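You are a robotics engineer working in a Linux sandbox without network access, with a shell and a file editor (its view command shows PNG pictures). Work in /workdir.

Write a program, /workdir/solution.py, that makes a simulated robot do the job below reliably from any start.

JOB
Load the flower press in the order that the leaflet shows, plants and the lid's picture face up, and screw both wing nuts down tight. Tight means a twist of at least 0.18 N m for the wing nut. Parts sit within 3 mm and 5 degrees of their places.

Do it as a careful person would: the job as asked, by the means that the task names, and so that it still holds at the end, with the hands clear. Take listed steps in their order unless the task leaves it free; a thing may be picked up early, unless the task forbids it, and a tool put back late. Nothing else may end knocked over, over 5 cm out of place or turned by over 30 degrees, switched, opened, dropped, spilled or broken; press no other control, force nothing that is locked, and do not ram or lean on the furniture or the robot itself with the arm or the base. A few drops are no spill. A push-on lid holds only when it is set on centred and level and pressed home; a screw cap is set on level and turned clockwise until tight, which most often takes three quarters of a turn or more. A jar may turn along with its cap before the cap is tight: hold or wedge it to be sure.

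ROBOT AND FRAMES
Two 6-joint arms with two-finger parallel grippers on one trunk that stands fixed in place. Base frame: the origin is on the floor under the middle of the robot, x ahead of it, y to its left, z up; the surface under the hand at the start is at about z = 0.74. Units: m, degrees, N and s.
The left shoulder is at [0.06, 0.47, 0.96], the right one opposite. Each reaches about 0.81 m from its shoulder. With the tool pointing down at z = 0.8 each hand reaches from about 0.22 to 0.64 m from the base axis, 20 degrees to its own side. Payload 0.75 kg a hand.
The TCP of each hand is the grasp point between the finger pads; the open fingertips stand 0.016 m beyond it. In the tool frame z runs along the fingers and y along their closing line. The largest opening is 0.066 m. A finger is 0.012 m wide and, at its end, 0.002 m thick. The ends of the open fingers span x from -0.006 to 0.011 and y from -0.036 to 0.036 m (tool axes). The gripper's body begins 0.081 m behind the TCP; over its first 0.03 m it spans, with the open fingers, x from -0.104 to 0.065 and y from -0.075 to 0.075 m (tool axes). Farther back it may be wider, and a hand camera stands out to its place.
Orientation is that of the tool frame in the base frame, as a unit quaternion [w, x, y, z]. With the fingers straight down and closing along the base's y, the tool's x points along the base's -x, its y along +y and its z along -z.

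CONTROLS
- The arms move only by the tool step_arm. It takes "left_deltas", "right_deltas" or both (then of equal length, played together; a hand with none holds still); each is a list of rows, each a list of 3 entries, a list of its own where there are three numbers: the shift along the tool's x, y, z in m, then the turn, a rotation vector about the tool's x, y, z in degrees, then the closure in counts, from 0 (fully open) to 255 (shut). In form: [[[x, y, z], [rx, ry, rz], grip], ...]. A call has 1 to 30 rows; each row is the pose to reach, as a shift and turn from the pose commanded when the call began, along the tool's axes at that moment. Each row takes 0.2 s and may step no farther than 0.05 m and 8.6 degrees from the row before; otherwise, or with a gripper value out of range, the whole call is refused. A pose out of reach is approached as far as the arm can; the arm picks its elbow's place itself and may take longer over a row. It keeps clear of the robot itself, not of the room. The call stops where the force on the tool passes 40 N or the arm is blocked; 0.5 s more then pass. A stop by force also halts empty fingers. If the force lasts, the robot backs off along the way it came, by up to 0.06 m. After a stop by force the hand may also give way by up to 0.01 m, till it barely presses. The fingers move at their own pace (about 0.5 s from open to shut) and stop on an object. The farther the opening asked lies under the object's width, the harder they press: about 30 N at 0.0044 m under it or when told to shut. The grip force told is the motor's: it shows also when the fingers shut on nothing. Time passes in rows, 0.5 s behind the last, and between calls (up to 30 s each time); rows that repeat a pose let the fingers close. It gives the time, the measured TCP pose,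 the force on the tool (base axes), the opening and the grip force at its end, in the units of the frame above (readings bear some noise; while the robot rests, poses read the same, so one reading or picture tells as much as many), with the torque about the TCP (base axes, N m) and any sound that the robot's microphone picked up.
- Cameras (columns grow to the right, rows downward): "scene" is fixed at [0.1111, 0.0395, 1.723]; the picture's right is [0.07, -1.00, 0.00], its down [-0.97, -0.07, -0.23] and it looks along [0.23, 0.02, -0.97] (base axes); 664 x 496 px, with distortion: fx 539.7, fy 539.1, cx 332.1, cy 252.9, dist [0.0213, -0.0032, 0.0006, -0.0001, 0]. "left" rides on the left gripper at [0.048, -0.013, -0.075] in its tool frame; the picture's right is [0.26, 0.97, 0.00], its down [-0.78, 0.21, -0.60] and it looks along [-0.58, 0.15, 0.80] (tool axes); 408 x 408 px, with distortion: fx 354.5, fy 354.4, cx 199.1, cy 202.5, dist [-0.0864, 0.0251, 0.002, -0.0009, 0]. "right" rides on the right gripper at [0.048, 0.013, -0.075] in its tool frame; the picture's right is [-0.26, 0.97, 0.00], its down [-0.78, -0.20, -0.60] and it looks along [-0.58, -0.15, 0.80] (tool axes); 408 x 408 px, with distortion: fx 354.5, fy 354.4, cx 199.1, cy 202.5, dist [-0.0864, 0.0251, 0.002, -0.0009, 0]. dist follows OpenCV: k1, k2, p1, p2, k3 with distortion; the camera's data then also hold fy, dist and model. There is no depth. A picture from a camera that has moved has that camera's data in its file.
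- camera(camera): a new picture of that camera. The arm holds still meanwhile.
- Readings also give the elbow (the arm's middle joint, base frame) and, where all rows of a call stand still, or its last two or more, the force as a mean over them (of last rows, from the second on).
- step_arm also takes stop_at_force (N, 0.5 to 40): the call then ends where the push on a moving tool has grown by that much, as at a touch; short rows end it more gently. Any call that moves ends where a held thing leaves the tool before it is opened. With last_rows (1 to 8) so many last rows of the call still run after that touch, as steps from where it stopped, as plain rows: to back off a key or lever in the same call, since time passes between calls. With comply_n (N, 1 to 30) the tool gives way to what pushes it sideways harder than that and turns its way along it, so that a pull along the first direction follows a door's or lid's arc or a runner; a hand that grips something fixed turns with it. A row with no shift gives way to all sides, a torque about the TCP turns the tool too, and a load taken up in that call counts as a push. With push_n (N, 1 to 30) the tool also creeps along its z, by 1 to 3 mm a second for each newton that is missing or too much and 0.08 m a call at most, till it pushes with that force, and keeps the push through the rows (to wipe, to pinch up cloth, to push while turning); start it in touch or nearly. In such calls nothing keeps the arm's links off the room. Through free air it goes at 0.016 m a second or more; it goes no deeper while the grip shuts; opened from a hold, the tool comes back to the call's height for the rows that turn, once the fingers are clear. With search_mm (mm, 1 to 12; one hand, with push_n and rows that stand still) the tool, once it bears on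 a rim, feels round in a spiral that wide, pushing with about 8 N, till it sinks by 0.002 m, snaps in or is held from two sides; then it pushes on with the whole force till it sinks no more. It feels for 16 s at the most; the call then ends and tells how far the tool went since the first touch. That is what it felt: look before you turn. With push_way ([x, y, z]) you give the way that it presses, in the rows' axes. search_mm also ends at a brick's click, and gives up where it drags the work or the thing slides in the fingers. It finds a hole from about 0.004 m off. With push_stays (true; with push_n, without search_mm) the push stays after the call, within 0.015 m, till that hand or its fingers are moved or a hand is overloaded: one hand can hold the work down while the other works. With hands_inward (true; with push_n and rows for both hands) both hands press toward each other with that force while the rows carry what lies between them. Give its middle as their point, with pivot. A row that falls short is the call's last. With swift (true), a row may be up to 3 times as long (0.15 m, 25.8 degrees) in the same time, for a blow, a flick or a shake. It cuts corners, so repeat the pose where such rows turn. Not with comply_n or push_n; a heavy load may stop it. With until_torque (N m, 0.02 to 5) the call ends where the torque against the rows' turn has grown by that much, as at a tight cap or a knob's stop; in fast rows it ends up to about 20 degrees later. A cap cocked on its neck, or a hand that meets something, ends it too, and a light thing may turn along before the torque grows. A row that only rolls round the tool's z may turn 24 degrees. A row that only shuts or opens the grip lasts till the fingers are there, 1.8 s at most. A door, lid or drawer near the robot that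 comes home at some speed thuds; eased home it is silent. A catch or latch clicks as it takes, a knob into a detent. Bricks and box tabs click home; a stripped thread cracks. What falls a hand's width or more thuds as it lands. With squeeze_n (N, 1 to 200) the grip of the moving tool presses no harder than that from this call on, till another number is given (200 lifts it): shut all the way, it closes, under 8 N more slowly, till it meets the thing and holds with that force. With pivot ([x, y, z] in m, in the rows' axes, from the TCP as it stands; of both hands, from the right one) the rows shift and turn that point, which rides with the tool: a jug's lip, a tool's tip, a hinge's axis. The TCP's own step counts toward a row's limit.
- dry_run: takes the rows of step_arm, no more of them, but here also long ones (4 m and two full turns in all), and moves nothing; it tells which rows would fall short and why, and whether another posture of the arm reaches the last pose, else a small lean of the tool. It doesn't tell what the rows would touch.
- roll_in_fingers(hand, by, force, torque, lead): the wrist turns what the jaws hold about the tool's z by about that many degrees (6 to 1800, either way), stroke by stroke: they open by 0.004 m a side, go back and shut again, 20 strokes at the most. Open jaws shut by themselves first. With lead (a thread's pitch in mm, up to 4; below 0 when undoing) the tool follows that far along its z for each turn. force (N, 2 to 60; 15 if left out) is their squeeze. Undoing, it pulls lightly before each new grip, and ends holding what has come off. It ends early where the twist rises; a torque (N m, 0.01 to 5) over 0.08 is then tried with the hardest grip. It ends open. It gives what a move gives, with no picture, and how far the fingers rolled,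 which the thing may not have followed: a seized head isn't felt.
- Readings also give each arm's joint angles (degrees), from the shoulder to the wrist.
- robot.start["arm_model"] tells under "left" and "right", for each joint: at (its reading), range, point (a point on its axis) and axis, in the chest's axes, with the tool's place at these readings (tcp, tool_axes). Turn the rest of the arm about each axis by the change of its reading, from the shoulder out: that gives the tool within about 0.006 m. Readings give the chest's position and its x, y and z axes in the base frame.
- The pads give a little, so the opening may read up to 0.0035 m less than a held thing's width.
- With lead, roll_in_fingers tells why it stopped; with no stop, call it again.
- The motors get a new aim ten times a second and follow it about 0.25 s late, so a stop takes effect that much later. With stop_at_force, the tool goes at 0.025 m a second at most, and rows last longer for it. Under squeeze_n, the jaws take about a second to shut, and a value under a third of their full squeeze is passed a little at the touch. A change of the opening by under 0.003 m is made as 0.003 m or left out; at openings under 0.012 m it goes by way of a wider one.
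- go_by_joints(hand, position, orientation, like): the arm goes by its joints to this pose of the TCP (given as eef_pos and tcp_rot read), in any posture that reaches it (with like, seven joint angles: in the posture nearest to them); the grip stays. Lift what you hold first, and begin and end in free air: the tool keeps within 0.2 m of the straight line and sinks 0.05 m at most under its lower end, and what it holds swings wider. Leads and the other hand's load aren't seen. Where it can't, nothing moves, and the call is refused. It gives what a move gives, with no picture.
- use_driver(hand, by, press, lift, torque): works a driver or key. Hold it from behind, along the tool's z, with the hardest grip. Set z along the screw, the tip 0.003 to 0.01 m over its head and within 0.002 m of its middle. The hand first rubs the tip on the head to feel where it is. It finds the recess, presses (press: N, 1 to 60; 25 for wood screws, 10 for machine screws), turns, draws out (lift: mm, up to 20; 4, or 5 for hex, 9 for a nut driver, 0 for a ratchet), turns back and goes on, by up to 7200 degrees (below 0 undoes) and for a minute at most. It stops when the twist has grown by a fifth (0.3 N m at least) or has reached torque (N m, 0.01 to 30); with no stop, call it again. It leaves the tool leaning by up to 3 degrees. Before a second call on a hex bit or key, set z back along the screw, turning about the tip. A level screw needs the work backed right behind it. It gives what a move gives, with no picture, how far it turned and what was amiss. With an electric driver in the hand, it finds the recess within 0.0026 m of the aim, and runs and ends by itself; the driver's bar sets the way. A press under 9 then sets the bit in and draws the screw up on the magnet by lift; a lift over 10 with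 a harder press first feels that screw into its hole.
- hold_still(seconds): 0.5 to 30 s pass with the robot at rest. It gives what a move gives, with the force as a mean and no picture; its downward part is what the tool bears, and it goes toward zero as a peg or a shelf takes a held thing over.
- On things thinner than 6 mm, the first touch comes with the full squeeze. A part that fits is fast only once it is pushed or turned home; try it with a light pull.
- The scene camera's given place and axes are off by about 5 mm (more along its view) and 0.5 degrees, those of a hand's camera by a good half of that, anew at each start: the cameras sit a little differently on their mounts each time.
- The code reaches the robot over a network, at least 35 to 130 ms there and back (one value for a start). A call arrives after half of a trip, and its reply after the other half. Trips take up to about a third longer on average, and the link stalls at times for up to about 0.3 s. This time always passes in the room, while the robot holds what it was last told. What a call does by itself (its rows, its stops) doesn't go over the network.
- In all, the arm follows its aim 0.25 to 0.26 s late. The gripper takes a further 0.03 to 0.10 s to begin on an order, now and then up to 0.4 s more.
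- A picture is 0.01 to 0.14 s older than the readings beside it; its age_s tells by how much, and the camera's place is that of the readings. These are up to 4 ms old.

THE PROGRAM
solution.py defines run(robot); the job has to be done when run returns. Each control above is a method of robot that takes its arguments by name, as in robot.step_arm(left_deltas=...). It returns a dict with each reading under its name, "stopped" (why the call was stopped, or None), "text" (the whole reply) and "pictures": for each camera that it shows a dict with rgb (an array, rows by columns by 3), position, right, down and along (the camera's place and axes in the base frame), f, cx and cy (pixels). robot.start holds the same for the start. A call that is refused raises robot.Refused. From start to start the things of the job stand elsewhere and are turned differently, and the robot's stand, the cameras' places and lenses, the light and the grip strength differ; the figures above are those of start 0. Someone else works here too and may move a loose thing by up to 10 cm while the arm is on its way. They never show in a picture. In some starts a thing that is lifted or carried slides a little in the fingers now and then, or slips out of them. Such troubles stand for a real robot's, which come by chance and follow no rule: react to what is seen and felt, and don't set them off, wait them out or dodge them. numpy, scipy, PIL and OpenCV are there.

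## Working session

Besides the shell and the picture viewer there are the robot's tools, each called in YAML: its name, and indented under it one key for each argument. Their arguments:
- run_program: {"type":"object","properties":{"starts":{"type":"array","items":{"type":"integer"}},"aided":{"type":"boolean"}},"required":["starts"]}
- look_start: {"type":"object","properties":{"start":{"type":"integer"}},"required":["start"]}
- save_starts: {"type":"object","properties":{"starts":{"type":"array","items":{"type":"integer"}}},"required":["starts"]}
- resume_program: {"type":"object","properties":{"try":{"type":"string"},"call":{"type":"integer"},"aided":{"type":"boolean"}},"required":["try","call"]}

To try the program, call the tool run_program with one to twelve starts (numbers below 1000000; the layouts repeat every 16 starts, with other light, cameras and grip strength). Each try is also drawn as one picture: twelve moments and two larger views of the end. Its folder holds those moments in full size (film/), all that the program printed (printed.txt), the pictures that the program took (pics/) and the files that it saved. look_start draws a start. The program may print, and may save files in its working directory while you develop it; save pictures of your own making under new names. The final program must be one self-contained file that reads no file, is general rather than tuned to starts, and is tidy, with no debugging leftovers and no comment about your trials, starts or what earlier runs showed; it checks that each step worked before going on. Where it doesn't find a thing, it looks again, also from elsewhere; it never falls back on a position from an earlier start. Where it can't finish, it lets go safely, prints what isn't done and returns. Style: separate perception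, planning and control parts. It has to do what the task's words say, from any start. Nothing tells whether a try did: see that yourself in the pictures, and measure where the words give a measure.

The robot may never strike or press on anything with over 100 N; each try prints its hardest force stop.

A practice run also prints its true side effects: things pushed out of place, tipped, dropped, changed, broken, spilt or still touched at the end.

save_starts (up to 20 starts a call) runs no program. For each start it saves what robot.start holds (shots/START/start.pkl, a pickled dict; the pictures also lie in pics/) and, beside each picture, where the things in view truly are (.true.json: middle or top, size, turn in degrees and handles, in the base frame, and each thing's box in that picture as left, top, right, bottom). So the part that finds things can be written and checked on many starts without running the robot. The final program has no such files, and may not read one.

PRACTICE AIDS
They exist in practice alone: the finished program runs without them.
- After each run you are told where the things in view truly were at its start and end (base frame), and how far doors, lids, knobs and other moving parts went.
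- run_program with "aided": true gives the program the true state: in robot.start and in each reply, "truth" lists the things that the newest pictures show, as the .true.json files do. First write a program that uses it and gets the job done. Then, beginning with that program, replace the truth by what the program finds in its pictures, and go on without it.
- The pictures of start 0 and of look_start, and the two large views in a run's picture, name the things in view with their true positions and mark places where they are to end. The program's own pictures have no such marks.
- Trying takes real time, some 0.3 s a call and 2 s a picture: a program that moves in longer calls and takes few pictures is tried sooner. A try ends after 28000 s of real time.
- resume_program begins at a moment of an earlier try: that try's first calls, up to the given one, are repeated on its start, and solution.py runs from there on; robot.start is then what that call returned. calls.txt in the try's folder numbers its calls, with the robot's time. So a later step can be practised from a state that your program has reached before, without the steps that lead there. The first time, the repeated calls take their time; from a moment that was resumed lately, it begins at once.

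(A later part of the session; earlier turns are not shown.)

```bash
cd /workdir; cat src/57_plan_nuts.py; cat dev/dbg.py; cat dev/sv.py
```

```text
# ======================================================================================================
# Planning III: how to stand a nut up, which hand turns it, and where the press stands for that
# ======================================================================================================

WINGS_WIDTH, HUB_WIDTH, LEEWAY = 0.040, 0.012, 0.010
TURNING_REACH = 0.575  # up to here, seen from above, a hand works well straight down
FINGER_ROOM = np.array([(x, y, 0) for x in (-0.031, 0.031) for y in (-0.011, 0, 0.011)])  # around an upright nut
TWO_MOVES = 7.8  # the cost of standing a nut up from which on it may be cheaper to lay it elsewhere first
LANE = 0.030  # so far the press can slide toward either row of rests


def pad_margin(points):
    """How far points of the tool frame lie inside the rim of the finger pads."""
    back = FINGERTIP[2] - points[..., 2]
    return np.minimum(back, 0.00575 + 0.18 * back - np.abs(points[..., 0] - FINGERTIP[0]))


def tool_axes(closing, lean):
    along = rotation(closing * lean) @ unit(closing * closing[2] - UP)
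    return np.c_[np.cross(closing, along), closing, along]


def tip_grip(room, pose, axes):
    """A tool pose that closes on both wing tips of a nut, as well inside the pads as the floor lets it."""
    tips, across = apply(pose, NUT.TIPS), unit(np.cross(axes[:, 1], UP))
    down = unit(axes[:, 1] * axes[2, 1] - UP)
    offsets = np.array([a * across + d * down for a in range(-8, 9) for d in np.arange(0, 9, 0.25)]) * MM
    origins = tips.mean(0) - axes @ FINGERTIP + offsets
    ends = [(x, side * (WINGS_WIDTH / 2 + y), 0.016) for x in (-0.002, 0.0095) for side in (-1, 1)
            for y in (0, LEEWAY / 2 + 0.002)]
    corners = (origins[:, None] + ends @ axes.T).reshape(-1, 3)
    clear = (corners[:, 2] - floor(room.slabs, corners, MM)).reshape(len(origins), -1).min(1) > 0.3 * MM
    margins = np.where(clear, pad_margin((tips - origins[:, None]) @ axes).min(1), -1)
    best = (np.minimum(margins, 0.0055) - 0.01 * np.linalg.norm(offsets, axis=1)).argmax()
    return frame(axes, origins[best]), margins[best]


def workable(room, tool, width):
    """The cost of working at a tool pose with the fingers a little wider than this, or None if that cannot be."""
    postures = working_postures(room.hand, tool, 0.04)
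    if postures and room.fits(postures[0], width + LEEWAY, 0.1 * MM) and room.fits(postures[1], width + LEEWAY):
        return 0.5 * room.hand.kinematics.strain(postures[0]) + (slant(tool @ DOWN) / (35 * DEG)) ** 2
    return None


def wing_grips(room, pose):
    """Workable grips on a nut's wing tips."""
    grips, wings = [], pose[:3, 0]
    slope = np.arcsin(wings[2])
    slopes = {slope - np.clip(slope, -ease, ease) for ease in (0, 7 * DEG, 14 * DEG)} if abs(slope) > 4 * DEG else {0}
    for sign, lean in itertools.product((1, -1), range(-54, 55, 6)):
        closings = [sign * (np.cos(s) * unit(wings * [1, 1, 0]) + np.sin(s) * UP) for s in slopes]
        tool, margin = max((tip_grip(room, pose, tool_axes(c, lean * DEG)) for c in closings), key=lambda g: g[1])
        cost = workable(room, tool, WINGS_WIDTH) if margin > -0.3 * MM else None
        if cost is not None:
            grips.append(Grip(room.side, inverse(pose) @ tool, None, WINGS_WIDTH, cost + 2 / (1 + margin / MM)))
    return grips


def hub_grips(room, pose):
    """Workable grips on a nut's hub: on its flanks if it stands; if it lies, on its two ends above the wings.

    A fingertip that leans there is moved aside, so that its lower corner comes between the wings.
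    """
    standing = slant(pose) < 10 * DEG
    closing, width = (pose[:3, 1], HUB_WIDTH + 0.004) if standing else (pose[:3, 2], HUB_WIDTH)
    grips = []
    for sign, lean in itertools.product((1, -1), range(-40, 41, 5)) if abs(closing[2]) < 0.55 else ():
        axes = tool_axes(sign * closing, lean * DEG)
        askew = 0 if standing else axes[:, 0] @ pose[:3, 1] * np.sign(pose[2, 1])
        offset = (np.clip(0.006 * askew, -0.002, 0.002), 0, 0.001 if standing else -0.003)
        tool = frame(axes, apply(pose, (0, 0, HUB_WIDTH / 2)) + axes @ (offset - FINGERTIP))
        cost = workable(room, tool, width)
        if cost is not None and abs(askew) < 0.65:
            grips.append(Grip(room.side, inverse(pose) @ tool, None, width, cost + 4 + 3 * abs(askew)))
    return grips


def free_spots(room):
    """Level places, beside the lane of the press, where a nut has room around it."""
    others = [thing.pose()[:3, 3] for thing in room.scene.loose("nut") if thing not in room.ignore]
    spots = []
    for x, y in itertools.product((-0.2, -0.14, -0.085, 0, 0.085, 0.14, 0.2), (-0.21, -0.175, -0.131, -0.087)):
        around = apply(room.scene.kit(), np.r_[[[x, y, 0]], ring(0.0125, 8) + [x, y, 0]])
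        heights = floor(room.slabs, around)
        level = np.ptp(heights) < 0.5 * MM and heights[0] < REST_Z + 0.5 * MM
        if level and floor(room.slabs, around, 0.008).max() < heights[0] + 0.5 * MM:
            spot = np.r_[around[0, :2], heights[0]]
            if all(np.linalg.norm(other - spot) > 0.06 for other in others):
                spots.append(spot)
    return spots


def resting_on(spot, attitude):
    """The pose of a nut in this attitude that just touches the floor, with its middle over a spot."""
    middle = attitude[:3, :3] @ NUT.middle
    return frame(attitude[:3, :3], spot - [middle[0], middle[1], apply(attitude, NUT.corners)[:, 2].min()])


def upright_goals(room, turner, most):
    """Upright poses for a nut, each with its cost; best are those in reach of the hand that is to turn it.

    A nut that leans a little drops onto its foot, so leans of up to most degrees are allowed.
    """
    goals = []
    for spot in free_spots(room):
        reach, narrow = room.scene.hands[turner].distance(spot), spot[2] > BOARD_Z + MM
        cost = 2 * abs(reach - 0.42) + (3 + 20 * (reach - TURNING_REACH)) * (reach > TURNING_REACH - 0.015)
        cost += 8 * exposure(room.scene, spot)
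        for yaw in np.arange(0, 360, 15) * DEG:
            if floor(room.slabs, spot + apply(turn(z=yaw), FINGER_ROOM)).max() < spot[2] + 3 * MM:
                goals += [(cost + (lean / (8 if narrow else 12)) ** 2 + narrow,
                           resting_on(spot, turn(z=yaw) @ turn(x=lean * DEG))) for lean in range(-most, most + 1, 7)]
    return goals


def lying_goals(room, turner):
    """Poses of a nut lying on its hub, each with its cost; best point their wings to the hand that is to turn it."""
    goals, hand = [], room.scene.hands[turner]
    for spot, yaw in itertools.product(free_spots(room), range(0, 360, 30)):
        pose = resting_on(spot, turn(z=yaw * DEG) @ turn(x=90 * DEG))
        toward = pose[:3, 2] @ unit((hand.kinematics.shoulder - spot) * [1, 1, 0])
        if spot[2] < BOARD_Z + MM:
            goals.append((6 * abs(hand.distance(spot) - 0.48) + 1 - toward, pose))
    return goals


def set_downs(room, grips, goals):
    """For each goal that can be reached, the cheapest of some grips on a nut with that goal; the cheapest first."""
    costs, poses = np.array([cost for cost, _ in goals]), np.array([pose for _, pose in goals]).reshape(-1, 4, 4)
    palm, arm, pairs = np.vstack([solid.corners for solid in PALM]), room.hand.kinematics, []
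    for grip in grips:
        tools = poses @ grip.tool
        corners = palm @ tools[:, :3, :3].transpose(0, 2, 1) + tools[:, None, :3, 3]
        wrists = tools[:, :3, :3] @ arm.wrist_in_tool + tools[:, :3, 3]
        hopeful = ((corners[..., 2].min(1) > TABLE_Z + 0.005) & (TRUNK[0][0].distance(corners).min(1) > 0)
                   & (np.linalg.norm(wrists - arm.shoulder, axis=1) < arm.upper + arm.fore))
        leans = np.arccos(np.clip(-tools[:, 2, 2], -1, 1))
        pairs += [(grip.cost + costs[i] + (leans[i] / (35 * DEG)) ** 2, grip, i) for i in np.flatnonzero(hopeful)]
    reached = set()
    for cost, grip, i in sorted(pairs, key=lambda pair: pair[0]):
        tool = raised(poses[i] @ grip.tool, MM)
        if i not in reached and room.hand.posture(tool, margin=1.0) is not None \
                and workable(room, tool, grip.width) is not None:
            reached.add(i)
            yield Grip(room.side, grip.tool, poses[i], grip.width, cost)


def plan_nut_move(scene, nut, turner):
    """The next pick and place on the way to having a nut upright for the hand that is to turn it, or None.

    A nut that cannot be stood up well from where it lies is first laid where, and how, it can.
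    """
    rooms = [Room(scene, side, ignore=[nut], other_arm=False) for side in SIDES]

    def moves(pose, goals):
        return heapq.merge(*[set_downs(room, wing_grips(room, pose) + hub_grips(room, pose), goals) for room in rooms],
                           key=lambda grip: grip.cost)

    def cost_to_stand(pose):
        return min((grip.cost for grip in itertools.islice(moves(pose, upright), 1)), default=np.inf)

    upright = upright_goals(rooms[0], turner, 21)
    best = next(moves(nut.pose(), upright), None)
    least, layings = best.cost if best else np.inf, moves(nut.pose(), lying_goals(rooms[0], turner))
    for grip in itertools.islice(layings, 20) if least > TWO_MOVES else ():
        spot = np.r_[apply(grip.goal, NUT.middle)[:2], apply(grip.goal, NUT.corners)[:, 2].min()]
        tipped = frame(grip.goal[:3, :3]) @ turn(x=6 * DEG)
        at_rest = [resting_on(spot, tipped @ turn(z=roll * DEG)) for roll in (11, -11)]
        onward = max(map(cost_to_stand, at_rest))
        if grip.cost + onward < least or not best:
            best, least = grip, grip.cost + onward
        if onward < TWO_MOVES - 2:
            break
    return best or next(moves(nut.pose(), upright_goals(rooms[0], turner, 28)), None)


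def upright_grips(side, yaw, width, height):
    """The two grips from straight above on an upright nut, with the fingertips at a height over its foot."""
    return [Grip(side, shift(z=height) @ turn(z=yaw + half_turn) @ DOWN @ frame(origin=-FINGERTIP), width=width)
            for half_turn in (0, np.pi)]


def plan_nut_pick(scene, nut, side):
    """The grip with which a hand takes a loose nut to a bolt; None unless it stands upright beside the lane."""
    room, pose = Room(scene, side, ignore=[nut], other_arm=False), nut.pose()
    if slant(pose) > 6 * DEG or abs(apply(inverse(scene.kit()), pose[:3, 3])[1]) < 0.075:
        return None
    costs = [(workable(room, pose @ grip.tool, grip.width), grip)
             for grip in upright_grips(side, 90 * DEG, WINGS_WIDTH, 0.0055)]
    return min((entry for entry in costs if entry[0] is not None), key=lambda entry: entry[0], default=(0, None))[1]


def wind_at(hand, tool):
    q = hand.posture(tool)
    return -np.inf if q is None else hand.kinematics.wind(q)


def plan_nut_start(scene, nut, bolt, side):
    """The pose of a held nut on a bolt's tip, in the base's frame, at which the wrist is wound well back."""
    def cost(place):
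        return abs(wind_at(scene.hands[side], scene.base.pose() @ place @ inverse(nut.local())) - 135 * DEG)

    return min((shift(*HOLES[bolt, :2], BOLT_Z - BASE_Z) @ turn(z=yaw * DEG) for yaw in range(0, 360, 10)), key=cost)


def plan_wound_grip(scene, nut, side):
    """The grip on the hub of a nut on its bolt, from just over the lid, that leaves the wrist the longer stroke.

    The fingers stand ahead of the wings and close to them, so that they cannot slip round.
    """
    grips = upright_grips(side, -22 * DEG, HUB_WIDTH + 0.003, 0.0035 - scene.play_under(nut))
    return max(grips, key=lambda grip: wind_at(scene.hands[side], nut.pose() @ grip.tool))


def turning_side(scene):
    """The hand that turns the nuts."""
    return min(SIDES, key=lambda side: scene.hands[side].distance(scene.kit()[:3, 3]))


def out_of_bounds(scene, bolt, base):
    """How far a bolt of a press at a pose stands beyond the turning hand's reach, or beyond the board's support."""
    spot = apply(base, HOLES[bolt])
    overhang = abs(apply(inverse(scene.kit()), spot)[0]) - BOARD.points[:, 0].max() + 0.015
    return max(scene.hands[turning_side(scene)].distance(spot) - TURNING_REACH, overhang)


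def plan_turning_place(scene, bolt):
    """The place in the kit's frame where the press stands for work on a bolt; if possible one that suits both bolts."""
    def cost(place):
        own, other = (max(out_of_bounds(scene, number, scene.kit() @ place) + 0.012, 0) for number in (bolt, 1 - bolt))
        return np.linalg.norm(place[:3, 3]) + 100 * own + (other > 0)

    return min((shift(x, y) for x in np.arange(-17, 18) * 0.01 for y in (0, -LANE / 2, -LANE)), key=cost)


def plan_lead(scene, bolt, side):
    """The shift by which the grip on a bolt's nut is aimed beyond it, so that the press keeps its turning place.

    Under its push the hand creeps toward the shoulder, and the press goes where the fingers shut.
    """
    hand, spot = scene.hands[side], apply(scene.base.pose(), HOLES[bolt])
    crept = hand.distance(apply(scene.kit() @ plan_turning_place(scene, bolt), HOLES[bolt])) - hand.distance(spot)
    outward = unit((spot - hand.kinematics.shoulder) * [1, 1, 0])
    return frame(origin=np.clip(0.002 + 0.3 * crept, 0, 0.0035) * outward)


def plan_slide(scene, goal):
    """A grip on the lid that slides the press toward a pose, as far as one hand can, or None."""
    lid, start = scene.stack[-1], scene.base.pose()
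    for share in (1, 0.5):
        end = nudged(start, twist_to(goal, start) * [share, share, 0, 0, 0, 1])
        grip = plan_carry(scene, lid, [(0, end @ lid.local())], ignore=[scene.base] + scene.stack)
        if grip:
            return grip
    return None


# ---------------- debugging aids
import pickle, time, traceback
np.set_printoptions(precision=1, suppress=True, linewidth=200)
KIND={'corrugated card':'card','pansy blotter':'pansy','fern blotter':'fern','flower press lid':'lid','wing nut':'nut','flower press base':'base'}
def md(t): return t/spread(1,1)
DBG=dict(prof=False,n=0,truth=None,calls=0,save=True,depth=0,t=0)
def log(*a):
    with open('log.txt','a') as f: print('%4d %4.0f'%(DBG['calls'],DBG['t']),' '*DBG['depth'],*a,file=f)
_print=print
def print(*a,**k):
    _print(*a,**k)
    if not k: log('PRINT',*a)
def draw(view,fit=None,sc=2):
    im=cv2.resize((255*(view.image[:,:,::-1]/255)**.75).astype(np.uint8),None,fx=sc,fy=sc,interpolation=cv2.INTER_CUBIC)
    for e in (fit.edges if fit else []):
        if not len(e.points): continue
        u=view.project(apply(e.thing.pose(),e.points))
        for q,o in zip(u,fit.agreeing[e.thing]): cv2.circle(im,tuple(np.round(((q+.5)*sc-.5)*16).astype(int)),14,(255,255,0) if o else (255,0,255),-1,cv2.LINE_AA,4)
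    return im
def _view(self,name):
    r=self.robot.camera(camera=name);DBG['calls']+=1;t=r.get('truth');DBG['truth']=(t['things'] if isinstance(t,dict) else t) or []
    if DBG.get('rec') is not None: DBG['rec'].append(dict(cam=name,pic=r['pictures'][name],q={s:h.q for s,h in self.scene.hands.items()},gap={s:h.gap for s,h in self.scene.hands.items()},truth=DBG['truth']))
    v=View(r['pictures'][name],self.scene.cameras[name]);v.name=name;DBG['n']+=1;v.n=DBG['calls'];v.truth=DBG['truth'];return v
Rig.view=_view
_call=Rig.call
def call(self,name,**a):
    DBG['calls']+=1;r=_call(self,name,**a);DBG['t']=r['time_s'];return r
Rig.call=call
def vs_truth(sc,things,T):
    out=[];b=[t for t in T if t['name']=='flower press board']
    off=np.r_[np.array(b[0]['centre'][:2])-sc.board.pose()[:2,3],0] if b else DBG.get('off',np.zeros(3));DBG['off']=off
    for p in things:
        c=apply(p.pose(),NUT.middle if p.kind=='nut' else (0,0,.011) if p.kind=='base' else (0,0,-p.shape.thickness/2))+off
        C=[t for t in T if KIND.get(t['name'])==p.kind]
        if not C: continue
        t=min(C,key=lambda t:np.linalg.norm(t['centre']-c))
        out.append('%s%s y%.0f t%.0f/%d'%(p.kind,((c-t['centre'])/MM).round().astype(int),wrapped(heading(p.pose())-t['yaw']*DEG,np.pi)/DEG,slant(p.pose())/DEG,t['tilt']))
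    return ' '.join(out)
_reg=Scene.register
def reg(self,view,*a,**k):
    f=_reg(self,view,*a,**k)
    log('pic',view.name,'FAILED' if f is None else '%.2f %d | '%f.share()+' '.join('%s %d/%d'%(t.kind,*c) for t,c in f.support.items() if c[1]>14 and t.kind not in('rest','board')))
    if DBG['save']: cv2.imwrite('v%04d_%s.jpg'%(view.n,view.name),draw(view,f,1.5),[cv2.IMWRITE_JPEG_QUALITY,85])
    return f
Scene.register=reg
_follow=Scene.follow
def follow(self,views,doubts):
    try: _follow(self,views,doubts)
    finally:
        if views[0].truth: log('  vs',vs_truth(self,doubts,[t for v in views for t in v.truth]))
Scene.follow=follow
class _P(pickle.Pickler):
    def persistent_id(self,o):
        for k,v in _SH.items():
            if o is v: return k
        if isinstance(o,type) and globals().get(o.__name__) is o and o.__module__==Scene.__module__: return o.__name__
_SH=dict(NUT=NUT,BASE=BASE,BOARD=BOARD,REST=REST,**{'PLATES["%s"]'%k:v for k,v in PLATES.items()})
class _U(pickle.Unpickler):
    def persistent_load(self,k): return eval(k,globals())
def dump(job,name):
    with open(name+'.pkl','wb') as f: _P(f).dump((job.scene,{s:(a.command,a.bias,a.closure) for s,a in job.arms.items()},{k:v for k,v in job.__dict__.items() if k not in('rig','scene','arms')},DBG['calls']))
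def short(a):
    if isinstance(a,Thing): return '%s@%s'%(a.kind,(a.pose()[:3,3]/MM).round().astype(int))+(' t%.0f'%(slant(a.pose())/DEG))
    if isinstance(a,Grip): return 'grip(%s w%.0f lean%.0f x%.0f c%.1f)'%(a.side,a.width/MM,slant(a.tool@DOWN)/DEG,apply(a.tool,FINGERTIP)[0]/MM,a.cost)+('->%s t%.0f lean%.0f'%((a.goal[:3,3]/MM).round().astype(int),slant(a.goal)/DEG,slant(a.goal@a.tool@DOWN)/DEG) if a.goal is not None else '')
    if isinstance(a,np.ndarray): return str(a[:3,3]/MM) if a.shape==(4,4) else ''
    return str(a) if isinstance(a,(str,int,float,bool,np.bool_)) else ''
def traced(cls,*names):
    for name in names:
        def wrap(fn,name):
            def f(self,*a,**k):
                log(name.upper(),*[short(x) for x in a]);DBG['depth']+=2
                try: r=fn(self,*a,**k)
                except Trouble as e:
                    log('!!',str(e)[:200]);raise
                finally: DBG['depth']-=2
                if name in('survey','examine'):
                    log('=>',*[short(p) for p in [self.scene.base]+self.scene.pieces if p not in self.scene.stack and (name=='survey' or p is a[0])])
                    if DBG['truth']: log('  vs',vs_truth(self.scene,[p for p in self.scene.pieces if p not in self.scene.stack and (name=='survey' or p is a[0])],DBG.get('scene_truth',[])if name=='survey' else DBG['truth']))
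                if name in('_search','seat','stroke','tighten','find_press'): log('->',r)
                return r
            return f
        setattr(cls,name,wrap(getattr(cls,name),name))
traced(Worker,'survey','examine','take','set_down','hold_over_bolts','recover')
traced(Job,'load','move_nut','start_nut','screw_down','stroke','tighten','slide_press','check_nuts','put_aside')
traced(Scene,'_search','seat','find_press')
_survey=Worker.survey
def survey(self,*a,**k):
    name='survey%04d'%DBG['calls'];dump(self,name);DBG['rec']=[]
    try: _survey(self,*a,**k)
    except Trouble: raise
    except Exception: print('BUG',traceback.format_exc()[-900:]);raise
    finally: pickle.dump(DBG['rec'],open(name+'_views.pkl','wb'));DBG['rec']=None
Worker.survey=survey
_f2=Scene._fit_to
def _ft(self,sights,things):
    r=_f2(self,sights,things)
    if len(things)==1 and things[0] not in self.pieces: log('pic cand',short(things[0]),'share %.2f'%r)
    return r
Scene._fit_to=_ft
_v2=Rig.view
def _view2(self,name):
    v=_v2(self,name)
    if name=='scene': DBG['scene_truth']=v.truth
    return v
Rig.view=_view2
_offs=Worker.offsets
def offsets(self,*a):
    r=_offs(self,*a);log('AT',r.ravel()/MM);return r
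Worker.offsets=offsets
_off=Arm.off_aim
def off_aim(self,m):
    r=_off(self,m);import sys
    if sys._getframe(1).f_code.co_name=='hold_over_bolts' or abs(m.mean(0)).max()>1e-9:
        l,o,a=self.way_down();log('miss' if sys._getframe(1).f_code.co_name=='hold_over_bolts' else '  aim',np.c_[(m-np.outer(m[:,2],l))@o,(m-np.outer(m[:,2],l))@a,m[:,2]].ravel()/MM,'%.2f'%r)
    return r
Arm.off_aim=off_aim
def TT(r):
    t=r.get('truth');t=(t['things'] if isinstance(t,dict) else t) or []
    b=[x for x in t if x['name']=='flower press base'];mm=lambda x:(np.array(x['centre'])*1000).round().astype(int)
    if not b: return ''
    return 'base %s y%.0f '%(mm(b[0]),b[0]['yaw'])+' '.join('| nut%d z%d rel %.0f'%(x['centre'][1]<b[0]['centre'][1],mm(x)[2],(x['yaw']-b[0]['yaw'])%360) for x in t if x['name']=='wing nut' and x['centre'][2]>.78)+''.join(' | board %s y%.0f'%(mm(x)[:2],x['yaw']) for x in t if x['name']=='flower press board')
_twist=Arm.twist
def twist(self):
    t=_twist(self)
    if DBG.get('tw')!=DBG['calls']: DBG['tw']=DBG['calls'];log('twist %.2f wind %.0f gap %.1f z%.1f'%(t,self.wind()/DEG,self.hand.gap/MM,apply(self.hand.pose(),FINGERTIP)[2]/MM),self.rig.reply[self.side+'_ft_force'],TT(self.rig.reply))
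    return t
Arm.twist=twist
_push=Arm.bear_on
def bear_on(self,push,angle=0,**o):
    _push(self,push,angle,**o)
    if not angle: log('  bear',push,'z%.1f'%(apply(self.hand.pose(),FINGERTIP)[2]/MM),self.rig.reply[self.side+'_ft_force'],TT(self.rig.reply))
Arm.bear_on=bear_on
_step=Job.step
def step(self):
    dump(self,'s%04d'%DBG['calls']);self.__dict__.setdefault('slide_misses',[np.zeros(2)])
    try: _step(self)
    except Trouble: raise
    except Exception: print('BUG',traceback.format_exc()[-900:]);raise
Job.step=step
_send=Arm.send
def send(self,poses,**o):
    try: return _send(self,poses,**o)
    finally:
        r=self.rig.reply;extra=' '.join(l for l in r['text'].split('\n') if not (l.startswith('stops so far') and not r['stopped']) and not l.startswith(('left_','right_','time_s','chest','left joints allow','right joints allow')))[:300]
        with open('moves.txt','a') as f: f.write('%d %s n%d q %s cmd-q %s F %s gap %.1f %s\n'%(DBG['calls'],self.side[0],len(poses),self.hand.q/DEG,(self.kinematics.posture(poses[-1])-self.hand.q)/DEG,r[self.side+'_ft_force'],self.hand.gap*1000,extra))
        if extra.strip(): log('TEXT',extra[:200])
Arm.send=send
_run=run
def run(robot):
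    import cProfile;t0=time.time();pr=cProfile.Profile() if DBG.get('prof') else None
    if pr: pr.enable()
    try: _run(robot)
    except Exception: print(traceback.format_exc()[-900:])
    if pr: pr.disable();pr.dump_stats('prof.out')
    print('calls',DBG['calls'],'robot s %.0f'%DBG['t'],'real s %.0f'%(time.time()-t0),'cpu %.0f'%time.process_time())
def resume_from(path):
    def init(self,robot):
        self.rig=rig=Rig.__new__(Rig);rig.robot=robot;rig.scene,A,rest,DBG['calls']=_U(open(path,'rb')).load();rig.scene.__dict__.setdefault('threaded',set());rig.reply=robot.start;rig.arms={s:Arm(rig,s) for s in SIDES}
        for s,a in rig.arms.items(): a.command,a.bias,a.closure=A[s]
        self.scene,self.arms=rig.scene,rig.arms;self.__dict__.update(rest);self.__dict__.setdefault('slide_misses',[np.zeros(2)]);keep=set(self.examined);survey=Job.survey
        def once(self,*a,**k): Job.survey=survey;self.examined|=keep
        Job.survey=once
    Job.__init__=init
exec(open('/workdir/dev/env.py').read())
KIND.update({'wing nut':'nut','flower press base':'base'})
def replay(path):
    sc,*_=load(path);sc.threaded=set();V=pickle.load(open(path.replace('.pkl','_views.pkl'),'rb'));sights=[];T={}
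    for v in V:
        for s,h in sc.hands.items(): h.moved_to(v['q'][s],v['gap'][s])
        view=View(v['pic'],sc.cameras[v['cam']])
        for t in v['truth'] or []: T[(t['name'],tuple(np.round(t['centre'],2)))]=t
        if not sc.board:
            if sc.find_kit(view): sc.find_resting_plates(sc.sight(view))
            continue
        b=sc.board.pose();f=sc.register(view)
        for s in sights: s.shift(sc.board.pose()@inverse(b))
        if f or not sc.vague(view.camera): sights.append(sc.sight(view))
    return sc,sights,list(T.values())
def report(sc,T):
    b=[t for t in T if t['name']=='flower press board'];off=np.r_[np.array(b[0]['centre'][:2])-sc.board.pose()[:2,3],0] if b else 0;out=[];used=[]
    for p in [sc.base]+[p for p in sc.pieces if p not in sc.stack]:
        c=apply(p.pose(),NUT.middle if p.kind=='nut' else (0,0,.011) if p.kind=='base' else (0,0,-p.shape.thickness/2))+off
        C=[t for t in T if KIND.get(t['name'])==p.kind]
        if not C: out.append(p.kind+'?');continue
        t=min(C,key=lambda t:np.linalg.norm(t['centre']-c));e=(c-t['centre'])/MM;y=wrapped(heading(p.pose())-t['yaw']*DEG,np.pi)/DEG
        bad=np.abs(e).max()>(5 if p.kind=='nut' else 2.6) or (p.kind!='nut' and (abs(y)>2 or abs(slant(p.pose())/DEG-t['tilt'])>2.5))
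        out.append(('**%s%s y%.0f t%.0f/%d**'%(p.kind,e.round().astype(int),y,slant(p.pose())/DEG,t['tilt'])) if bad else p.kind)
    want=list(LEAFLET_ORDER[len(sc.stack):])
    for p in sc.loose(*PLATES): want.remove(p.kind)
    return 'stack %d '%len(sc.stack)+' '.join(out)+(' MISSING %s'%want if want else '')
_f=Scene._fit_to
def _ft(self,sights,things):
    r=_f(self,sights,things)
    if os.environ.get("V"): print("   ",[t.kind for t in things],(things[0].pose()[:3,3]*1000).round() if things else "","%.2f"%r)
    return r
Scene._fit_to=_ft
if __name__=='__main__':
    for path in sys.argv[1:]:
        t0=time.time();sc,sights,T=replay(path);t1=time.time()
        r=sc.find_press(sights)
        if len(sc.stack)<6: sc.find_plates(sights)
        t2=time.time();sc.find_nuts(sights)
        print(path[-28:-4],r,report(sc,T),'%.0f+%.0f+%.0fs'%(t1-t0,t2-t1,time.time()-t2),flush=True)
```

```bash
cd /workdir; cat src/40_scene.py
```

```text
# ======================================================================================================
# Perception III: the scene as a whole
# ======================================================================================================

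SEATED = spread((0.6, 0.6, 0.2), (0.1, 0.1, 0.4))  # how well the place of a plate on the stack is known
PLAY = spread((1.2, 1.2, 0), (0, 0, 0.8))  # how far it may shift there, on the bolts


class Scene:
    """The robot's hands and cameras, the kit, and the plates and nuts, all in one belief."""

    def __init__(self, start):
        self.belief, self.rng = Belief(), np.random.default_rng(0)
        self.hands = {}
        self.cameras = {"scene": Thing(self.belief, picture_pose(start["pictures"]["scene"]), spread(8, 0.6))}
        for side in SIDES:
            kinematics = Kinematics(start["arm_model"][side], np.array(start["chest position"]))
            self.hands[side] = Hand(self.belief, kinematics, kinematics.read(start, side))
            self.cameras[side] = self._hand_camera(side, start)
        self.board, self.base, self.fixtures, self.pieces = None, None, [], []
        self.stack = []
        self.tight = {}  # for each tight nut, its heading on the press when it got so
        self.threaded = set()  # the bolts on which a nut has been seen to run

    def _hand_camera(self, side, start):
        """A hand's camera, placed in the tool frame by where it sees its own fingers."""
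        camera = Thing(self.belief, CAMERA_MOUNTS[side], spread((2.2, 1.6, 4), 0.3))
        fingers = Thing(self.belief, np.eye(4), shape=Fingers(side, start[side + "_finger_gap"]))
        fit = Fit(View(start["pictures"][side], camera), [fingers], list, (25, 15, 8, 4, 3, 2, 2))
        fit.keep() if fit.share()[0] > 0.4 else fit.undo()
        camera.holder = self.hands[side]
        return camera

    def kit(self):
        """The kit's frame: the place of the base on the board."""
        return self.board.pose() @ inverse(BOARD_PLACE)

    def loose(self, *kinds):
        return [thing for thing in self.pieces if thing.kind in kinds and not thing.holder]

    def held(self, side):
        return [thing for thing in self.pieces if thing.holder is self.hands[side]]

    def mounted(self):
        return [thing for thing in self.pieces if thing.kind == "nut" and thing.holder is self.base]

    def press(self):
        return [self.base] + self.stack + self.mounted()

    def top(self):
        return (self.stack or [self.base])[-1]

    def marks(self):
        """What the press is known by: its base, and its top plate unless that is a card, which looks like the base."""
        return [self.base] + [plate for plate in self.stack[-1:] if plate.kind != "card"]

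    def stack_height(self):
        return sum(plate.shape.thickness for plate in self.stack)

    def nut_on(self, bolt):
        """The nut that sits on a bolt, or None."""
        return next((nut for nut in self.mounted() if nut.local()[0, 3] * HOLES[bolt, 0] > 0), None)

    def nut_poses(self, without=None):
        return [thing.pose() for thing in self.pieces if thing.kind == "nut" and thing is not without]

    def play_under(self, nut):
        """How high over the stack a nut stands on its bolt."""
        return nut.local()[2, 3] - self.stack_height()

    def slabs(self, ignore=()):
        return [(thing.shape, thing.pose()) for thing in self.fixtures + self.pieces
                if thing.kind != "nut" and not thing.carried() and thing not in ignore]

    def screens(self, hands=True):
        """Everything that can hide something, with its owner."""
        things = [thing for thing in self.fixtures + self.pieces if thing is not self.board]
        return ([(thing, part) for thing in things for part in thing.parts()]
                + [(None, part) for hand in self.hands.values() if hands for part in hand.parts()])

    def sight(self, view):
        leaflet = [(LEAFLET, self.kit())] if self.board else []
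        return Sight(view, leaflet + [part for hand in self.hands.values() for part in hand.parts()])

    def vague(self, camera):
        return np.sqrt(np.diag(self.belief.doubt(camera))[3:].max()) > 0.5 * DEG

    def register(self, view, without=(), followed=()):
        """Correct the belief by a picture. Gives the fit, or None where the picture agrees too little with it."""
        unseen = set(self.stack).difference(self.marks()).union(without)
        things = [thing for thing in self.fixtures + self.pieces if thing not in unseen]
        landmarks = [thing for thing in things if thing.kind not in ("rest", "nut") and not thing.carried()]
        for search in [True] if self.vague(view.camera) else [False, True]:
            fit = self._wary_fit(view, things, search_camera(view, landmarks, self.rng) if search else None, followed)
            share, count = fit.share()
            if share > 0.45 and count > 25:
                fit.keep()
                return fit
            fit.undo()
        return None

    def _wary_fit(self, view, things, guess, followed):
        """A fit without the things that are not where they were believed to be, so that they mislead nothing else.

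        A loose thing that fits only in part may have caught on a wrong edge; it stays in only if it is followed.
        """
        reaches = (14, 8, 5, 3, 2) if view.camera.pose()[2, 3] < TABLE_Z + 0.2 else (8, 5, 3, 2, 1.5)
        fit = Fit(view, things, self.screens, reaches, guess)
        lost = fit.poor(0.3).intersection(self.pieces + [self.base])
        doubtful = fit.poor(0.7).intersection(self.loose("nut", *PLATES)).difference(followed)
        left_out = lost | doubtful if fit.share()[0] > 0.45 else lost
        if not left_out or len(lost) > 3:
            return fit
        fit.undo()
        return Fit(view, [thing for thing in things if thing not in left_out], self.screens, reaches, guess)

    def find_kit(self, view):
        """Look anywhere for the board with the base on it. Tells whether it was found."""
        sights, area = [self.sight(view)], grid((0.1, 0.9), (-0.6, 0.7), 0.005, BASE_Z)
        pose = scan(sights, PATTERNS["kit"], area, np.arange(-135, -44, 3) * DEG, 1)[0]
        pose, match = seek(sights, PATTERNS["kit"], pose, spread((4, 4, 0), (0, 0, 1.5)), self.rng)
        if match < 0.35:
            return False
        doubt, on_board = spread((20, 20, 0), (0, 0, 3)), inverse(BOARD_PLACE)
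        if self.board:
            self.board.put(pose @ BOARD_PLACE, doubt)
            return True
        self.board = Thing(self.belief, pose @ BOARD_PLACE, doubt, shape=BOARD, kind="board")
        self.base = Thing(self.belief, on_board, spread((0.2, 0.2, 0.05), (0.02, 0.02, 0.1)), self.board, BASE, "base")
        self.fixtures = [self.board, self.base]
        self.fixtures += [Thing(self.belief, on_board @ place, None, self.board, REST, "rest") for place in REST_PLACES]
        Fit(sights[0].view, self.fixtures[:2], self.screens, (4, 3, 2))
        for thing in self.fixtures[:2]:
            thing.anchor, self.belief.mean[thing.own] = thing.local(), 0
        return True

    def _area(self):
        middle = self.board.pose()[:2, 3]
        return grid(middle[0] + np.array([-0.3, 0.3]), middle[1] + np.array([-0.42, 0.42]), 0.004, REST_Z + 0.003)

    def _add(self, kind, pose, deviations):
        self.pieces.append(Thing(self.belief, pose, deviations, shape=PLATES.get(kind, NUT), kind=kind))
        return self.pieces[-1]

    def _fit_to(self, sights, things):
        """Fit the outlines of some slabs to sights. Gives the share of them that was found, the ends counting half."""
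        counts = np.array([[0, 1], [0, 1]])
        for sight in sights if things else ():
            screens = [(None, part) for part in sight.screens]
            fit = Fit(sight.view, things, lambda: screens + self.screens(hands=False), (4, 3, 2, 1.5))
            fit.keep()
            for edges in fit.edges:
                long = np.isin(edges.edge, (1, 3))
                counts += [(fit.agreeing[edges.thing][part].sum(), part.sum()) for part in (long, ~long)]
        return np.mean(counts[:, 0] / counts[:, 1])

    def find_press(self, sights):
        """Put the press where its outline fits the sights best. Tells whether it is seen."""
        def state():
            return self.belief.mean.copy(), self.belief.covariance.copy(), self.base.anchor

        for plate in self.marks()[1:]:
            plate.loosen(PLAY)
        before, best = state(), (0.55, state(), False)
        for pose in self._press_guesses(sights):
            self.move_press(pose, 2)
            best = max(best, (self._fit_to(sights, self.marks()), state(), True), key=lambda entry: entry[0])
            self.belief.mean, self.belief.covariance, self.base.anchor = copy.deepcopy(before)
            if best[0] > 0.8:
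                break
        _, (self.belief.mean, self.belief.covariance, self.base.anchor), seen = best
        return seen

    def _press_guesses(self, sights):
        """Poses that the press may have: the one it had, then those that the colours of its top speak for."""
        was, top = self.base.pose(), self.marks()[-1]
        pattern, start, top_to_base = PATTERNS[top.kind], top.pose(), inverse(top.pose()) @ was
        yield was
        for reach in (1, 4):
            yield seek(sights, pattern, start, reach * spread((10, 10, 0), (0, 0, 7)), self.rng)[0] @ top_to_base
        for pose in scan(sights, pattern, self._area(), heading(start) + np.arange(-88, 89, 8) * DEG, 4):
            pose[2, 3] = start[2, 3]
            yield seek(sights, pattern, pose, spread((8, 8, 0), (0, 0, 5)), self.rng)[0] @ top_to_base

    def move_press(self, pose, doubt):
        """Take the press as standing on the board at about this pose, within a doubt in millimetres."""
        level = shift(*pose[:2, 3], BASE_Z) @ turn(z=heading(pose))
        self.base.put(level, spread((doubt, doubt, 0.05), (0.02, 0.02, 0.7 * doubt)), self.board)

    def find_plates(self, sights):
        """Find afresh the plates that are not yet counted to the stack; first the lid, which may cover others."""
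        self.pieces = [thing for thing in self.pieces if thing in self.stack or thing.kind == "nut"]
        wanted = LEAFLET_ORDER[len(self.stack):]
        for kind in dict.fromkeys(reversed(wanted)):
            found = sorted(self._candidates(sights, kind, wanted.count(kind) + 1), key=lambda entry: -entry[0])
            self.pieces += [plate for _, plate in found[:wanted.count(kind)]]
        self._fit_to(sights, self.loose(*PLATES))
        for plate in self.loose(*PLATES):
            self._settle(plate)

    def _candidates(self, sights, kind, count):
        """Plates of a kind that both colours and edges speak for, each with its merit."""
        shape, guesses = PLATES[kind], []
        seat = self.base.pose() @ shift(z=self.stack_height() + shape.thickness)
        for pose in scan(sights, PATTERNS[kind], self._area(), np.arange(0, 360, 8) * DEG, count):
            over_press = np.linalg.norm((pose - seat)[:2, 3]) < 0.04
            pose[2, 3] = seat[2, 3] + 0.010 if over_press else REST_Z + shape.thickness
            pose, match = seek(sights, PATTERNS[kind], pose, spread((5, 5, 16 if over_press else 6), 5), self.rng)
            backward = kind != "fern" and pose[:3, 0] @ seat[:3, 0] < 0
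            guesses.append((pose @ turn(z=np.pi * backward), spread(3, 3), match, over_press))
        if kind == LEAFLET_ORDER[len(self.stack)]:
            guesses.append((seat, SEATED, rating(sights, PATTERNS[kind], seat[None])[0], True))
        found, best_over_press = [], []
        for pose, deviations, match, over_press in guesses:
            if match > 0.45 and not (over_press and kind == self.top().kind):
                plate = Thing(self.belief, pose, deviations, shape=shape, kind=kind)
                share = self._fit_to(sights, [plate])
                underside = apply(raised(plate.pose(), -shape.thickness), shape.border)
                sunk = (floor(self.slabs(self.loose(*PLATES)), underside) - underside[:, 2]).max()
                if share > (0.6 if over_press else 0.4) and sunk < (0.003 if over_press else 0.010):
                    (best_over_press if over_press else found).append((match + share - 0.3 * over_press, plate))
        return found + sorted(best_over_press, key=lambda entry: entry[0])[-1:]

    def find_resting_plates(self, sight):
        """Find the plates that lie squarely on rests. One sight is enough for that, as their height is known."""
        for place in REST_PLACES:
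            options = [(kind, self.kit() @ place @ shift(z=PLATES[kind].thickness)) for kind in PLATES]
            found = [(kind, *seek([sight], PATTERNS[kind], pose, spread((4, 4, 0), (0, 0, 3)), self.rng))
                     for kind, pose in options]
            kind, pose, match = max(found, key=lambda entry: entry[2])
            if match > 0.65:
                self._add(kind, pose, spread((5, 5, 0.3), (0.3, 0.2, 2)))

    def _settle(self, plate):
        """A plate that is seen to lie about level on the table, the board or a rest, does so exactly."""
        pose = plate.pose()
        no_lower = [thing for thing in self.pieces if thing.pose()[2, 3] >= pose[2, 3]]
        under = floor(self.slabs(no_lower), apply(pose, np.r_[plate.shape.border, ring(0.005, 4)])).max()
        height = under + plate.shape.thickness
        if abs(pose[2, 3] - height) < 2.5 * MM and slant(pose) < 3.5 * DEG and under < REST_Z + MM:
            plate.put(shift(*pose[:2, 3], height) @ turn(z=heading(pose)), spread((2, 2, 0.4), (0.3, 0.2, 1)))
        else:
            plate.put(pose, spread(2, (3, 3, 1.5)))

    def seat(self, plate):
        """Count a plate to the stack if it is the next one and lies flat on the stack. Tells whether it does."""
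        local, height = inverse(self.base.pose()) @ plate.pose(), self.stack_height() + plate.shape.thickness
        place = shift(z=height) @ turn(z=np.pi * (local[0, 0] < 0))
        seated = (plate.kind == LEAFLET_ORDER[len(self.stack)]
                  and np.abs(apply(local, HOLES) - apply(place, HOLES)).max() < 2.5 * MM)
        if seated:
            pose = self.base.pose() @ shift(*local[:2, 3], height) @ turn(z=heading(local))
            plate.put(pose, SEATED, self.base)
            self.stack.append(plate)
        return seated

    def find_nuts(self, sights):
        """Find afresh, and roughly, the nuts that are not yet tight. Close neighbours are told apart by turns."""
        self.pieces = [thing for thing in self.pieces if thing.kind != "nut" or thing in self.tight]
        area, nuts = self._area(), []
        area[..., 2] = floor(self.slabs(), area.reshape(-1, 3)).reshape(area.shape[:2]) + 0.008
        spots = red_spots(sights, area)[:4]
        while len(self.nut_poses()) < 2 and spots:
            found = [find_nut(sights, spot, self.nut_poses(), self.rng) for spot in spots]
            pose, match = max(found, key=lambda entry: entry[1])
            if match < 0.3:
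                break
            nuts.append(self._add("nut", pose, spread(3, 15)))
            spots = [spot for spot in spots if np.linalg.norm(spot - apply(pose, NUT.middle)) > 0.012]
        for nut in nuts * 2:
            others = self.nut_poses(nut)
            if any(np.linalg.norm((other - nut.pose())[:3, 3]) < 0.06 for other in others):
                nut.put(find_nut(sights, apply(nut.pose(), NUT.middle), others, self.rng)[0], spread(3, 15))

    def examine_nut(self, nut, sights):
        """Find from close sights just how a nut lies or stands. One that stands on a bolt belongs to the press."""
        pose, match = find_nut(sights, apply(nut.pose(), NUT.middle), self.nut_poses(nut), self.rng)
        if match < 0.55:
            raise Trouble("a nut is not where it was")
        nut.put(pose, spread(1.2, 4))
        distances = np.linalg.norm((apply(self.base.pose(), HOLES) - pose[:3, 3])[:, :2], axis=1)
        bolt, under = distances.argmin(), floor(self.slabs(), pose[None, :3, 3])[0]
        if (slant(pose) < 15 * DEG and distances[bolt] < 0.007) or (bolt in self.threaded and distances[bolt] < 0.015):
            self.mount(nut, bolt, pose)
        elif slant(pose) < 15 * DEG and abs(pose[2, 3] - under) < 2.5 * MM:
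            nut.put(shift(*pose[:2, 3], under) @ turn(z=heading(pose)), spread((1, 1, 0.2), (0.3, 0.3, 3)))

    def mount(self, nut, bolt, pose):
        """Take a nut as standing on a bolt, with about the height and heading of a pose."""
        local = inverse(self.base.pose()) @ pose
        height = np.clip(local[2, 3], self.stack_height(), BOLT_Z - BASE_Z)
        nut.put(self.base.pose() @ shift(*HOLES[bolt, :2], height) @ turn(z=heading(local)),
                spread((0.4, 0.4, 0.6), (0.6, 0.6, 4)), self.base)

    def drag_press(self, nut, bolt, pose):
        """Take a nut as standing on a bolt at a pose, and the press as having gone there with it."""
        self.move_press(shift(*(pose[:3, 3] - apply(self.base.pose(), HOLES[bolt]))[:2]) @ self.base.pose(), 1)
        self.mount(nut, bolt, pose)

    def follow_nut(self, nut, bolt, view):
        """Find a nut that is being screwed down. How far the press has turned under it is left open."""
        height = nut.pose()[2, 3]
        if not self._search(nut, nut.pose(), [self.sight(view)]):
            raise Trouble("the nut is not where it was")
        self.register(view, without=[thing for thing in self.press() if thing is not nut])
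        self.drag_press(nut, bolt, raised(nut.pose(), height - nut.pose()[2, 3]))
        self.threaded.add(bolt)

    def follow(self, views, doubts):
        """Correct the poses of things that may have moved by these doubts; search for those that fit no picture."""
        for thing, deviations in doubts.items():
            thing.loosen(deviations)
        before = {thing: thing.local() for thing in doubts}
        lost = self._unconfirmed(doubts, views)
        for thing in lost:
            start = thing.holder.pose() @ before[thing] if thing.holder else before[thing]
            if not self._search(thing, start, [self.sight(view) for view in views]):
                raise Trouble("the %s is not where it was" % thing.kind)
        if lost:
            self._unconfirmed(lost, views)

    def _unconfirmed(self, things, views):
        """Register pictures, and give the things that some of them miss and none of them shows."""
        fits, lost = [self.register(view, followed=things) for view in views], []
        for thing in things:
            shown = self.marks() + self.mounted() if thing is self.base else [thing]
            verdicts = [fit.verdict(part) if fit else False for fit in fits for part in shown]
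            if False in verdicts and True not in verdicts:
                lost.append(thing)
        return lost

    def _search(self, thing, start, sights):
        """Search for a thing near a pose. Tells whether it was found."""
        if thing is self.base:
            return self.find_press(sights)
        wide = spread(5, 10) if thing.carried() else spread((5, 5, 0.5), (1, 1, 6))
        if thing.kind == "nut":
            guesses = [start] + list(scattered(np.tile(start, (200, 1, 1)), np.diag(1.5 * wide), self.rng))
            pose, match = seek_nut(sights, guesses, 0.5 * wide, self.nut_poses(thing), self.rng)
        else:
            pose, match = seek(sights, PATTERNS[thing.kind], start, wide, self.rng)
        if match > 0.55:
            thing.put(pose, 0.3 * wide, thing.holder)
        return match > 0.55
```

```bash
cd /workdir/runs; ls | tail -15; cd 054_start172; awk '$1>=690 && $1<=745' log.txt | cut -c1-230; echo; awk '$1>=708 && $1<=732' moves.txt | cut -c1-230
```

```text
053_start169
053_start170
053_start171
054_start172
054_start173
054_start174
054_start175
054_start176
054_start177
054_start178
054_start179
054_start180
054_start181
054_start182
054_start183
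 692 1610      bear 12 z786.3 [-2.3, 2.6, 4.3] base [507  66 769] y-93 | nut0 z799 rel 289 | board [451  74] y-90
 693 1611      bear 12 z786.0 [-1.3, 1.8, 6.4] base [507  66 769] y-93 | nut0 z799 rel 289 | board [451  74] y-90
 694 1612      bear 12 z785.9 [-0.5, 0.9, 9.0] base [507  66 769] y-93 | nut0 z799 rel 289 | board [451  74] y-90
 695 1613    STROKE 
 695 1613      twist 0.00 wind 29 gap 13.9 z785.9 [-0.8, 0.1, 10.2] base [507  67 769] y-93 | nut0 z799 rel 289 | board [451  74] y-90
 696 1618      twist 0.09 wind -34 gap 13.9 z785.6 [-0.5, -0.7, 14.8] base [507  67 769] y-94 | nut0 z799 rel 226 | board [451  74] y-90
 697 1623      twist 0.12 wind -99 gap 13.9 z785.6 [-1.3, 0.6, 9.8] base [507  67 769] y-94 | nut0 z799 rel 161 | board [451  74] y-90
 698 1626      twist 0.11 wind -150 gap 13.9 z785.2 [1.0, -0.6, 12.7] base [508  67 769] y-94 | nut0 z799 rel 110 | board [451  74] y-90
 698 1626    -> False
 704 1638    _SEARCH nut@[519 148 789] t0 [518.7 148.  788.7] 
 704 1638    -> True
 704 1638    pic left 0.72 116 | nut 60/103
 710 1645      bear 12 z786.2 [-2.0, 1.2, 3.9] base [508  65 769] y-94 | nut0 z799 rel 110 | board [451  74] y-90
 711 1646      bear 12 z786.0 [-1.1, -0.3, 6.5] base [508  65 769] y-94 | nut0 z799 rel 110 | board [451  74] y-90
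 712 1647      bear 12 z785.8 [-1.5, -0.1, 9.3] base [508  65 769] y-94 | nut0 z799 rel 110 | board [451  74] y-90
 713 1649    STROKE 
 713 1649      twist -0.09 wind 29 gap 13.9 z785.8 [1.6, -2.0, 12.8] base [508  65 769] y-94 | nut0 z799 rel 110 | board [451  74] y-90
 714 1654      twist 0.12 wind -34 gap 13.9 z785.8 [-0.8, -0.5, 9.6] base [508  65 769] y-94 | nut0 z799 rel 46 | board [451  74] y-90
 715 1658      twist 0.12 wind -99 gap 13.9 z785.9 [5.1, -3.5, 11.5] base [507  66 769] y-94 | nut0 z799 rel 341 | board [451  74] y-90
 716 1662      twist 0.06 wind -151 gap 13.9 z785.7 [7.1, -4.5, 9.7] base [507  66 769] y-94 | nut0 z798 rel 290 | board [451  74] y-90
 716 1662    -> False
 717 1664    TEXT left hand out of reach, approached as far as the arm can: row 1 (row 1: the arm can't take that pose from this posture; short by 0.0 m and 3.0 degrees)
 722 1674    _SEARCH nut@[521 147 788] t0 [520.5 147.  788.2] 
 722 1674    -> True
 722 1674    pic left 0.76 84 | nut 37/60
 727 1684      bear 12 z747.8 [-5.1, 4.0, 0.7] base [556  20 769] y-92 | nut0 z798 rel 292 | board [468  60] y-92
 728 1686      bear 12 z747.3 [-4.9, 2.7, 6.3] base [556  20 769] y-92 | nut0 z798 rel 292 | board [468  60] y-92
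 729 1687      bear 12 z747.1 [-4.9, 4.0, 8.8] base [556  20 769] y-92 | nut0 z798 rel 292 | board [468  60] y-92
 730 1688    !! the left hand does not hold what it should
 730 1688  PRINT Trying again, as the left hand does not hold what it should
 730 1688  RECOVER
 736 1698  SURVEY
 740 1706    pic scene FAILED
 740 1706    pic scene 0.98 518 | 
 743 1716    pic left 0.95 573 | base 70/71 lid 122/138 nut 19/27
 745 1721    pic left 0.97 383 | base 43/43 lid 136/146

708 l n2 q [35.3 52.7 54.6  1.4 72.7 29.6] cmd-q [-0.3 -0.7 -1.3  0.3  0.3 -0.4] F [-2.5, 0.7, 0.1] gap 55.9 
709 l n3 q [35.3 52.7 54.6  1.5 73.1 29.5] cmd-q [-0.3 -0.7 -1.2  0.2 -0.1 -0.3] F [-3.3, 1.6, 0.6] gap 21.8 
710 l n3 q [35.3 53.1 54.6  1.6 72.8 29.5] cmd-q [-0.3 -0.4 -0.8  0.1  0.2 -0.4] F [-2.0, 1.2, 3.9] gap 21.8 
711 l n3 q [35.3 53.1 54.6  1.6 72.8 29.4] cmd-q [-0.3  0.  -0.5  0.1  0.3 -0.3] F [-1.1, -0.3, 6.5] gap 21.8 
712 l n3 q [35.2 53.1 54.7  1.9 72.7 29.2] cmd-q [-0.2  0.3 -0.4 -0.1  0.4 -0.1] F [-1.5, -0.1, 9.3] gap 21.8 
713 l n3 q [35.2 53.1 54.7  1.9 72.6 29.2] cmd-q [-0.2  0.4 -0.4 -0.2  0.5 -0.1] F [1.6, -2.0, 12.8] gap 13.9 
714 l n19 q [ 35.6  53.5  53.9   1.   73.5 -34.1] cmd-q [ 0.1  0.   0.1 -0.2 -0.1 -0.8] F [-0.8, -0.5, 9.6] gap 13.9 
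715 l n19 q [ 36.   51.9  57.1   0.   70.5 -98.6] cmd-q [ 0.1 -0.   0.5 -0.1  0.2 -0.5] F [5.1, -3.5, 11.5] gap 13.9 
716 l n15 q [  35.7   50.4   59.9    0.7   67.8 -150.9] cmd-q [-0.1  0.1  0.3  0.   0.8 -0.4] F [7.1, -4.5, 9.7] gap 13.9 
717 l n3 q [  35.7   50.4   59.8    0.8   67.9 -150.9] cmd-q [-0.1  0.2  0.4 -0.1  0.6 -0.4] F [-0.3, 0.0, 2.2] gap 21.8 left hand out of reach, approached as far as the arm can: row 1 (row 1: the arm can't take that pose from thi
718 l n3 q [  35.7   48.1   64.4    0.8   63.6 -150.9] cmd-q [-0.1  0.  -6.   0.1  5.2 -0.2] F [5.5, -4.3, 4.7] gap 21.6 
719 l n3 q [  35.8   48.    64.5    1.1   63.6 -150.9] cmd-q [-0.2  0.1 -6.1 -0.2  5.2 -0.2] F [-0.6, -1.0, 0.6] gap 55.9 
720 l n24 q [35.  52.7 57.6  1.6 70.7 13.6] cmd-q [-0.1  0.5 -7.5 -0.1  5.1  1.2] F [0.7, 0.0, 6.2] gap 55.6 
721 l n4 q [35.1 52.6 57.9  1.7 70.2 27.9] cmd-q [-0.3  0.3 -7.1 -0.1  5.   0.6] F [1.1, -0.5, 6.2] gap 55.6 
723 l n18 q [35.6 61.7 40.1  1.4 80.  28.7] cmd-q [  0.4   5.5 -16.   -0.2   8.5   0.7] F [-10.9, 9.4, 9.0] gap 55.2 
724 l n10 q [35.7 62.8 38.2  1.5 81.5 29.1] cmd-q [  0.5   6.8 -16.4  -0.2   9.3   0.8] F [-9.4, 7.9, 15.3] gap 55.2 
725 l n2 q [35.6 59.4 47.3  1.4 74.9 29. ] cmd-q [ 0.   2.1 -9.8  0.1  6.6  0.1] F [1.1, -1.2, 0.5] gap 55.9 
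726 l n3 q [35.6 59.4 48.4  1.4 74.6 29. ] cmd-q [  0.    2.1 -10.8   0.1   6.9   0.1] F [-3.5, 1.6, 0.5] gap 21.8 
727 l n3 q [35.6 60.3 48.1  1.5 75.  29. ] cmd-q [  0.    1.8 -10.2   0.    6.5   0. ] F [-5.1, 4.0, 0.7] gap 21.8 
728 l n3 q [35.6 60.4 48.1  1.4 74.9 29.1] cmd-q [-0.   2.4 -9.7  0.1  6.6 -0.1] F [-4.9, 2.7, 6.3] gap 21.8 
729 l n3 q [35.7 60.6 47.7  1.4 75.2 29.1] cmd-q [-0.   2.5 -9.1  0.1  6.3 -0.1] F [-4.9, 4.0, 8.8] gap 21.8 
730 l n3 q [36.  60.6 47.6  1.7 75.1 29. ] cmd-q [-0.4  2.4 -9.  -0.1  6.4  0.1] F [-2.4, 0.8, 8.1] gap 0.0 
731 l n3 q [36.  60.6 47.6  1.7 75.1 29. ] cmd-q [-0.4  2.4 -9.  -0.1  6.4  0.1] F [-1.8, 0.3, 8.2] gap 0.0 
732 l n8 q [36.  54.5 53.5  1.6 75.  29. ] cmd-q [ 0.  -0.2 -8.5  0.   6.   0.3] F [4.2, -4.0, -1.6] gap 0.0 
```

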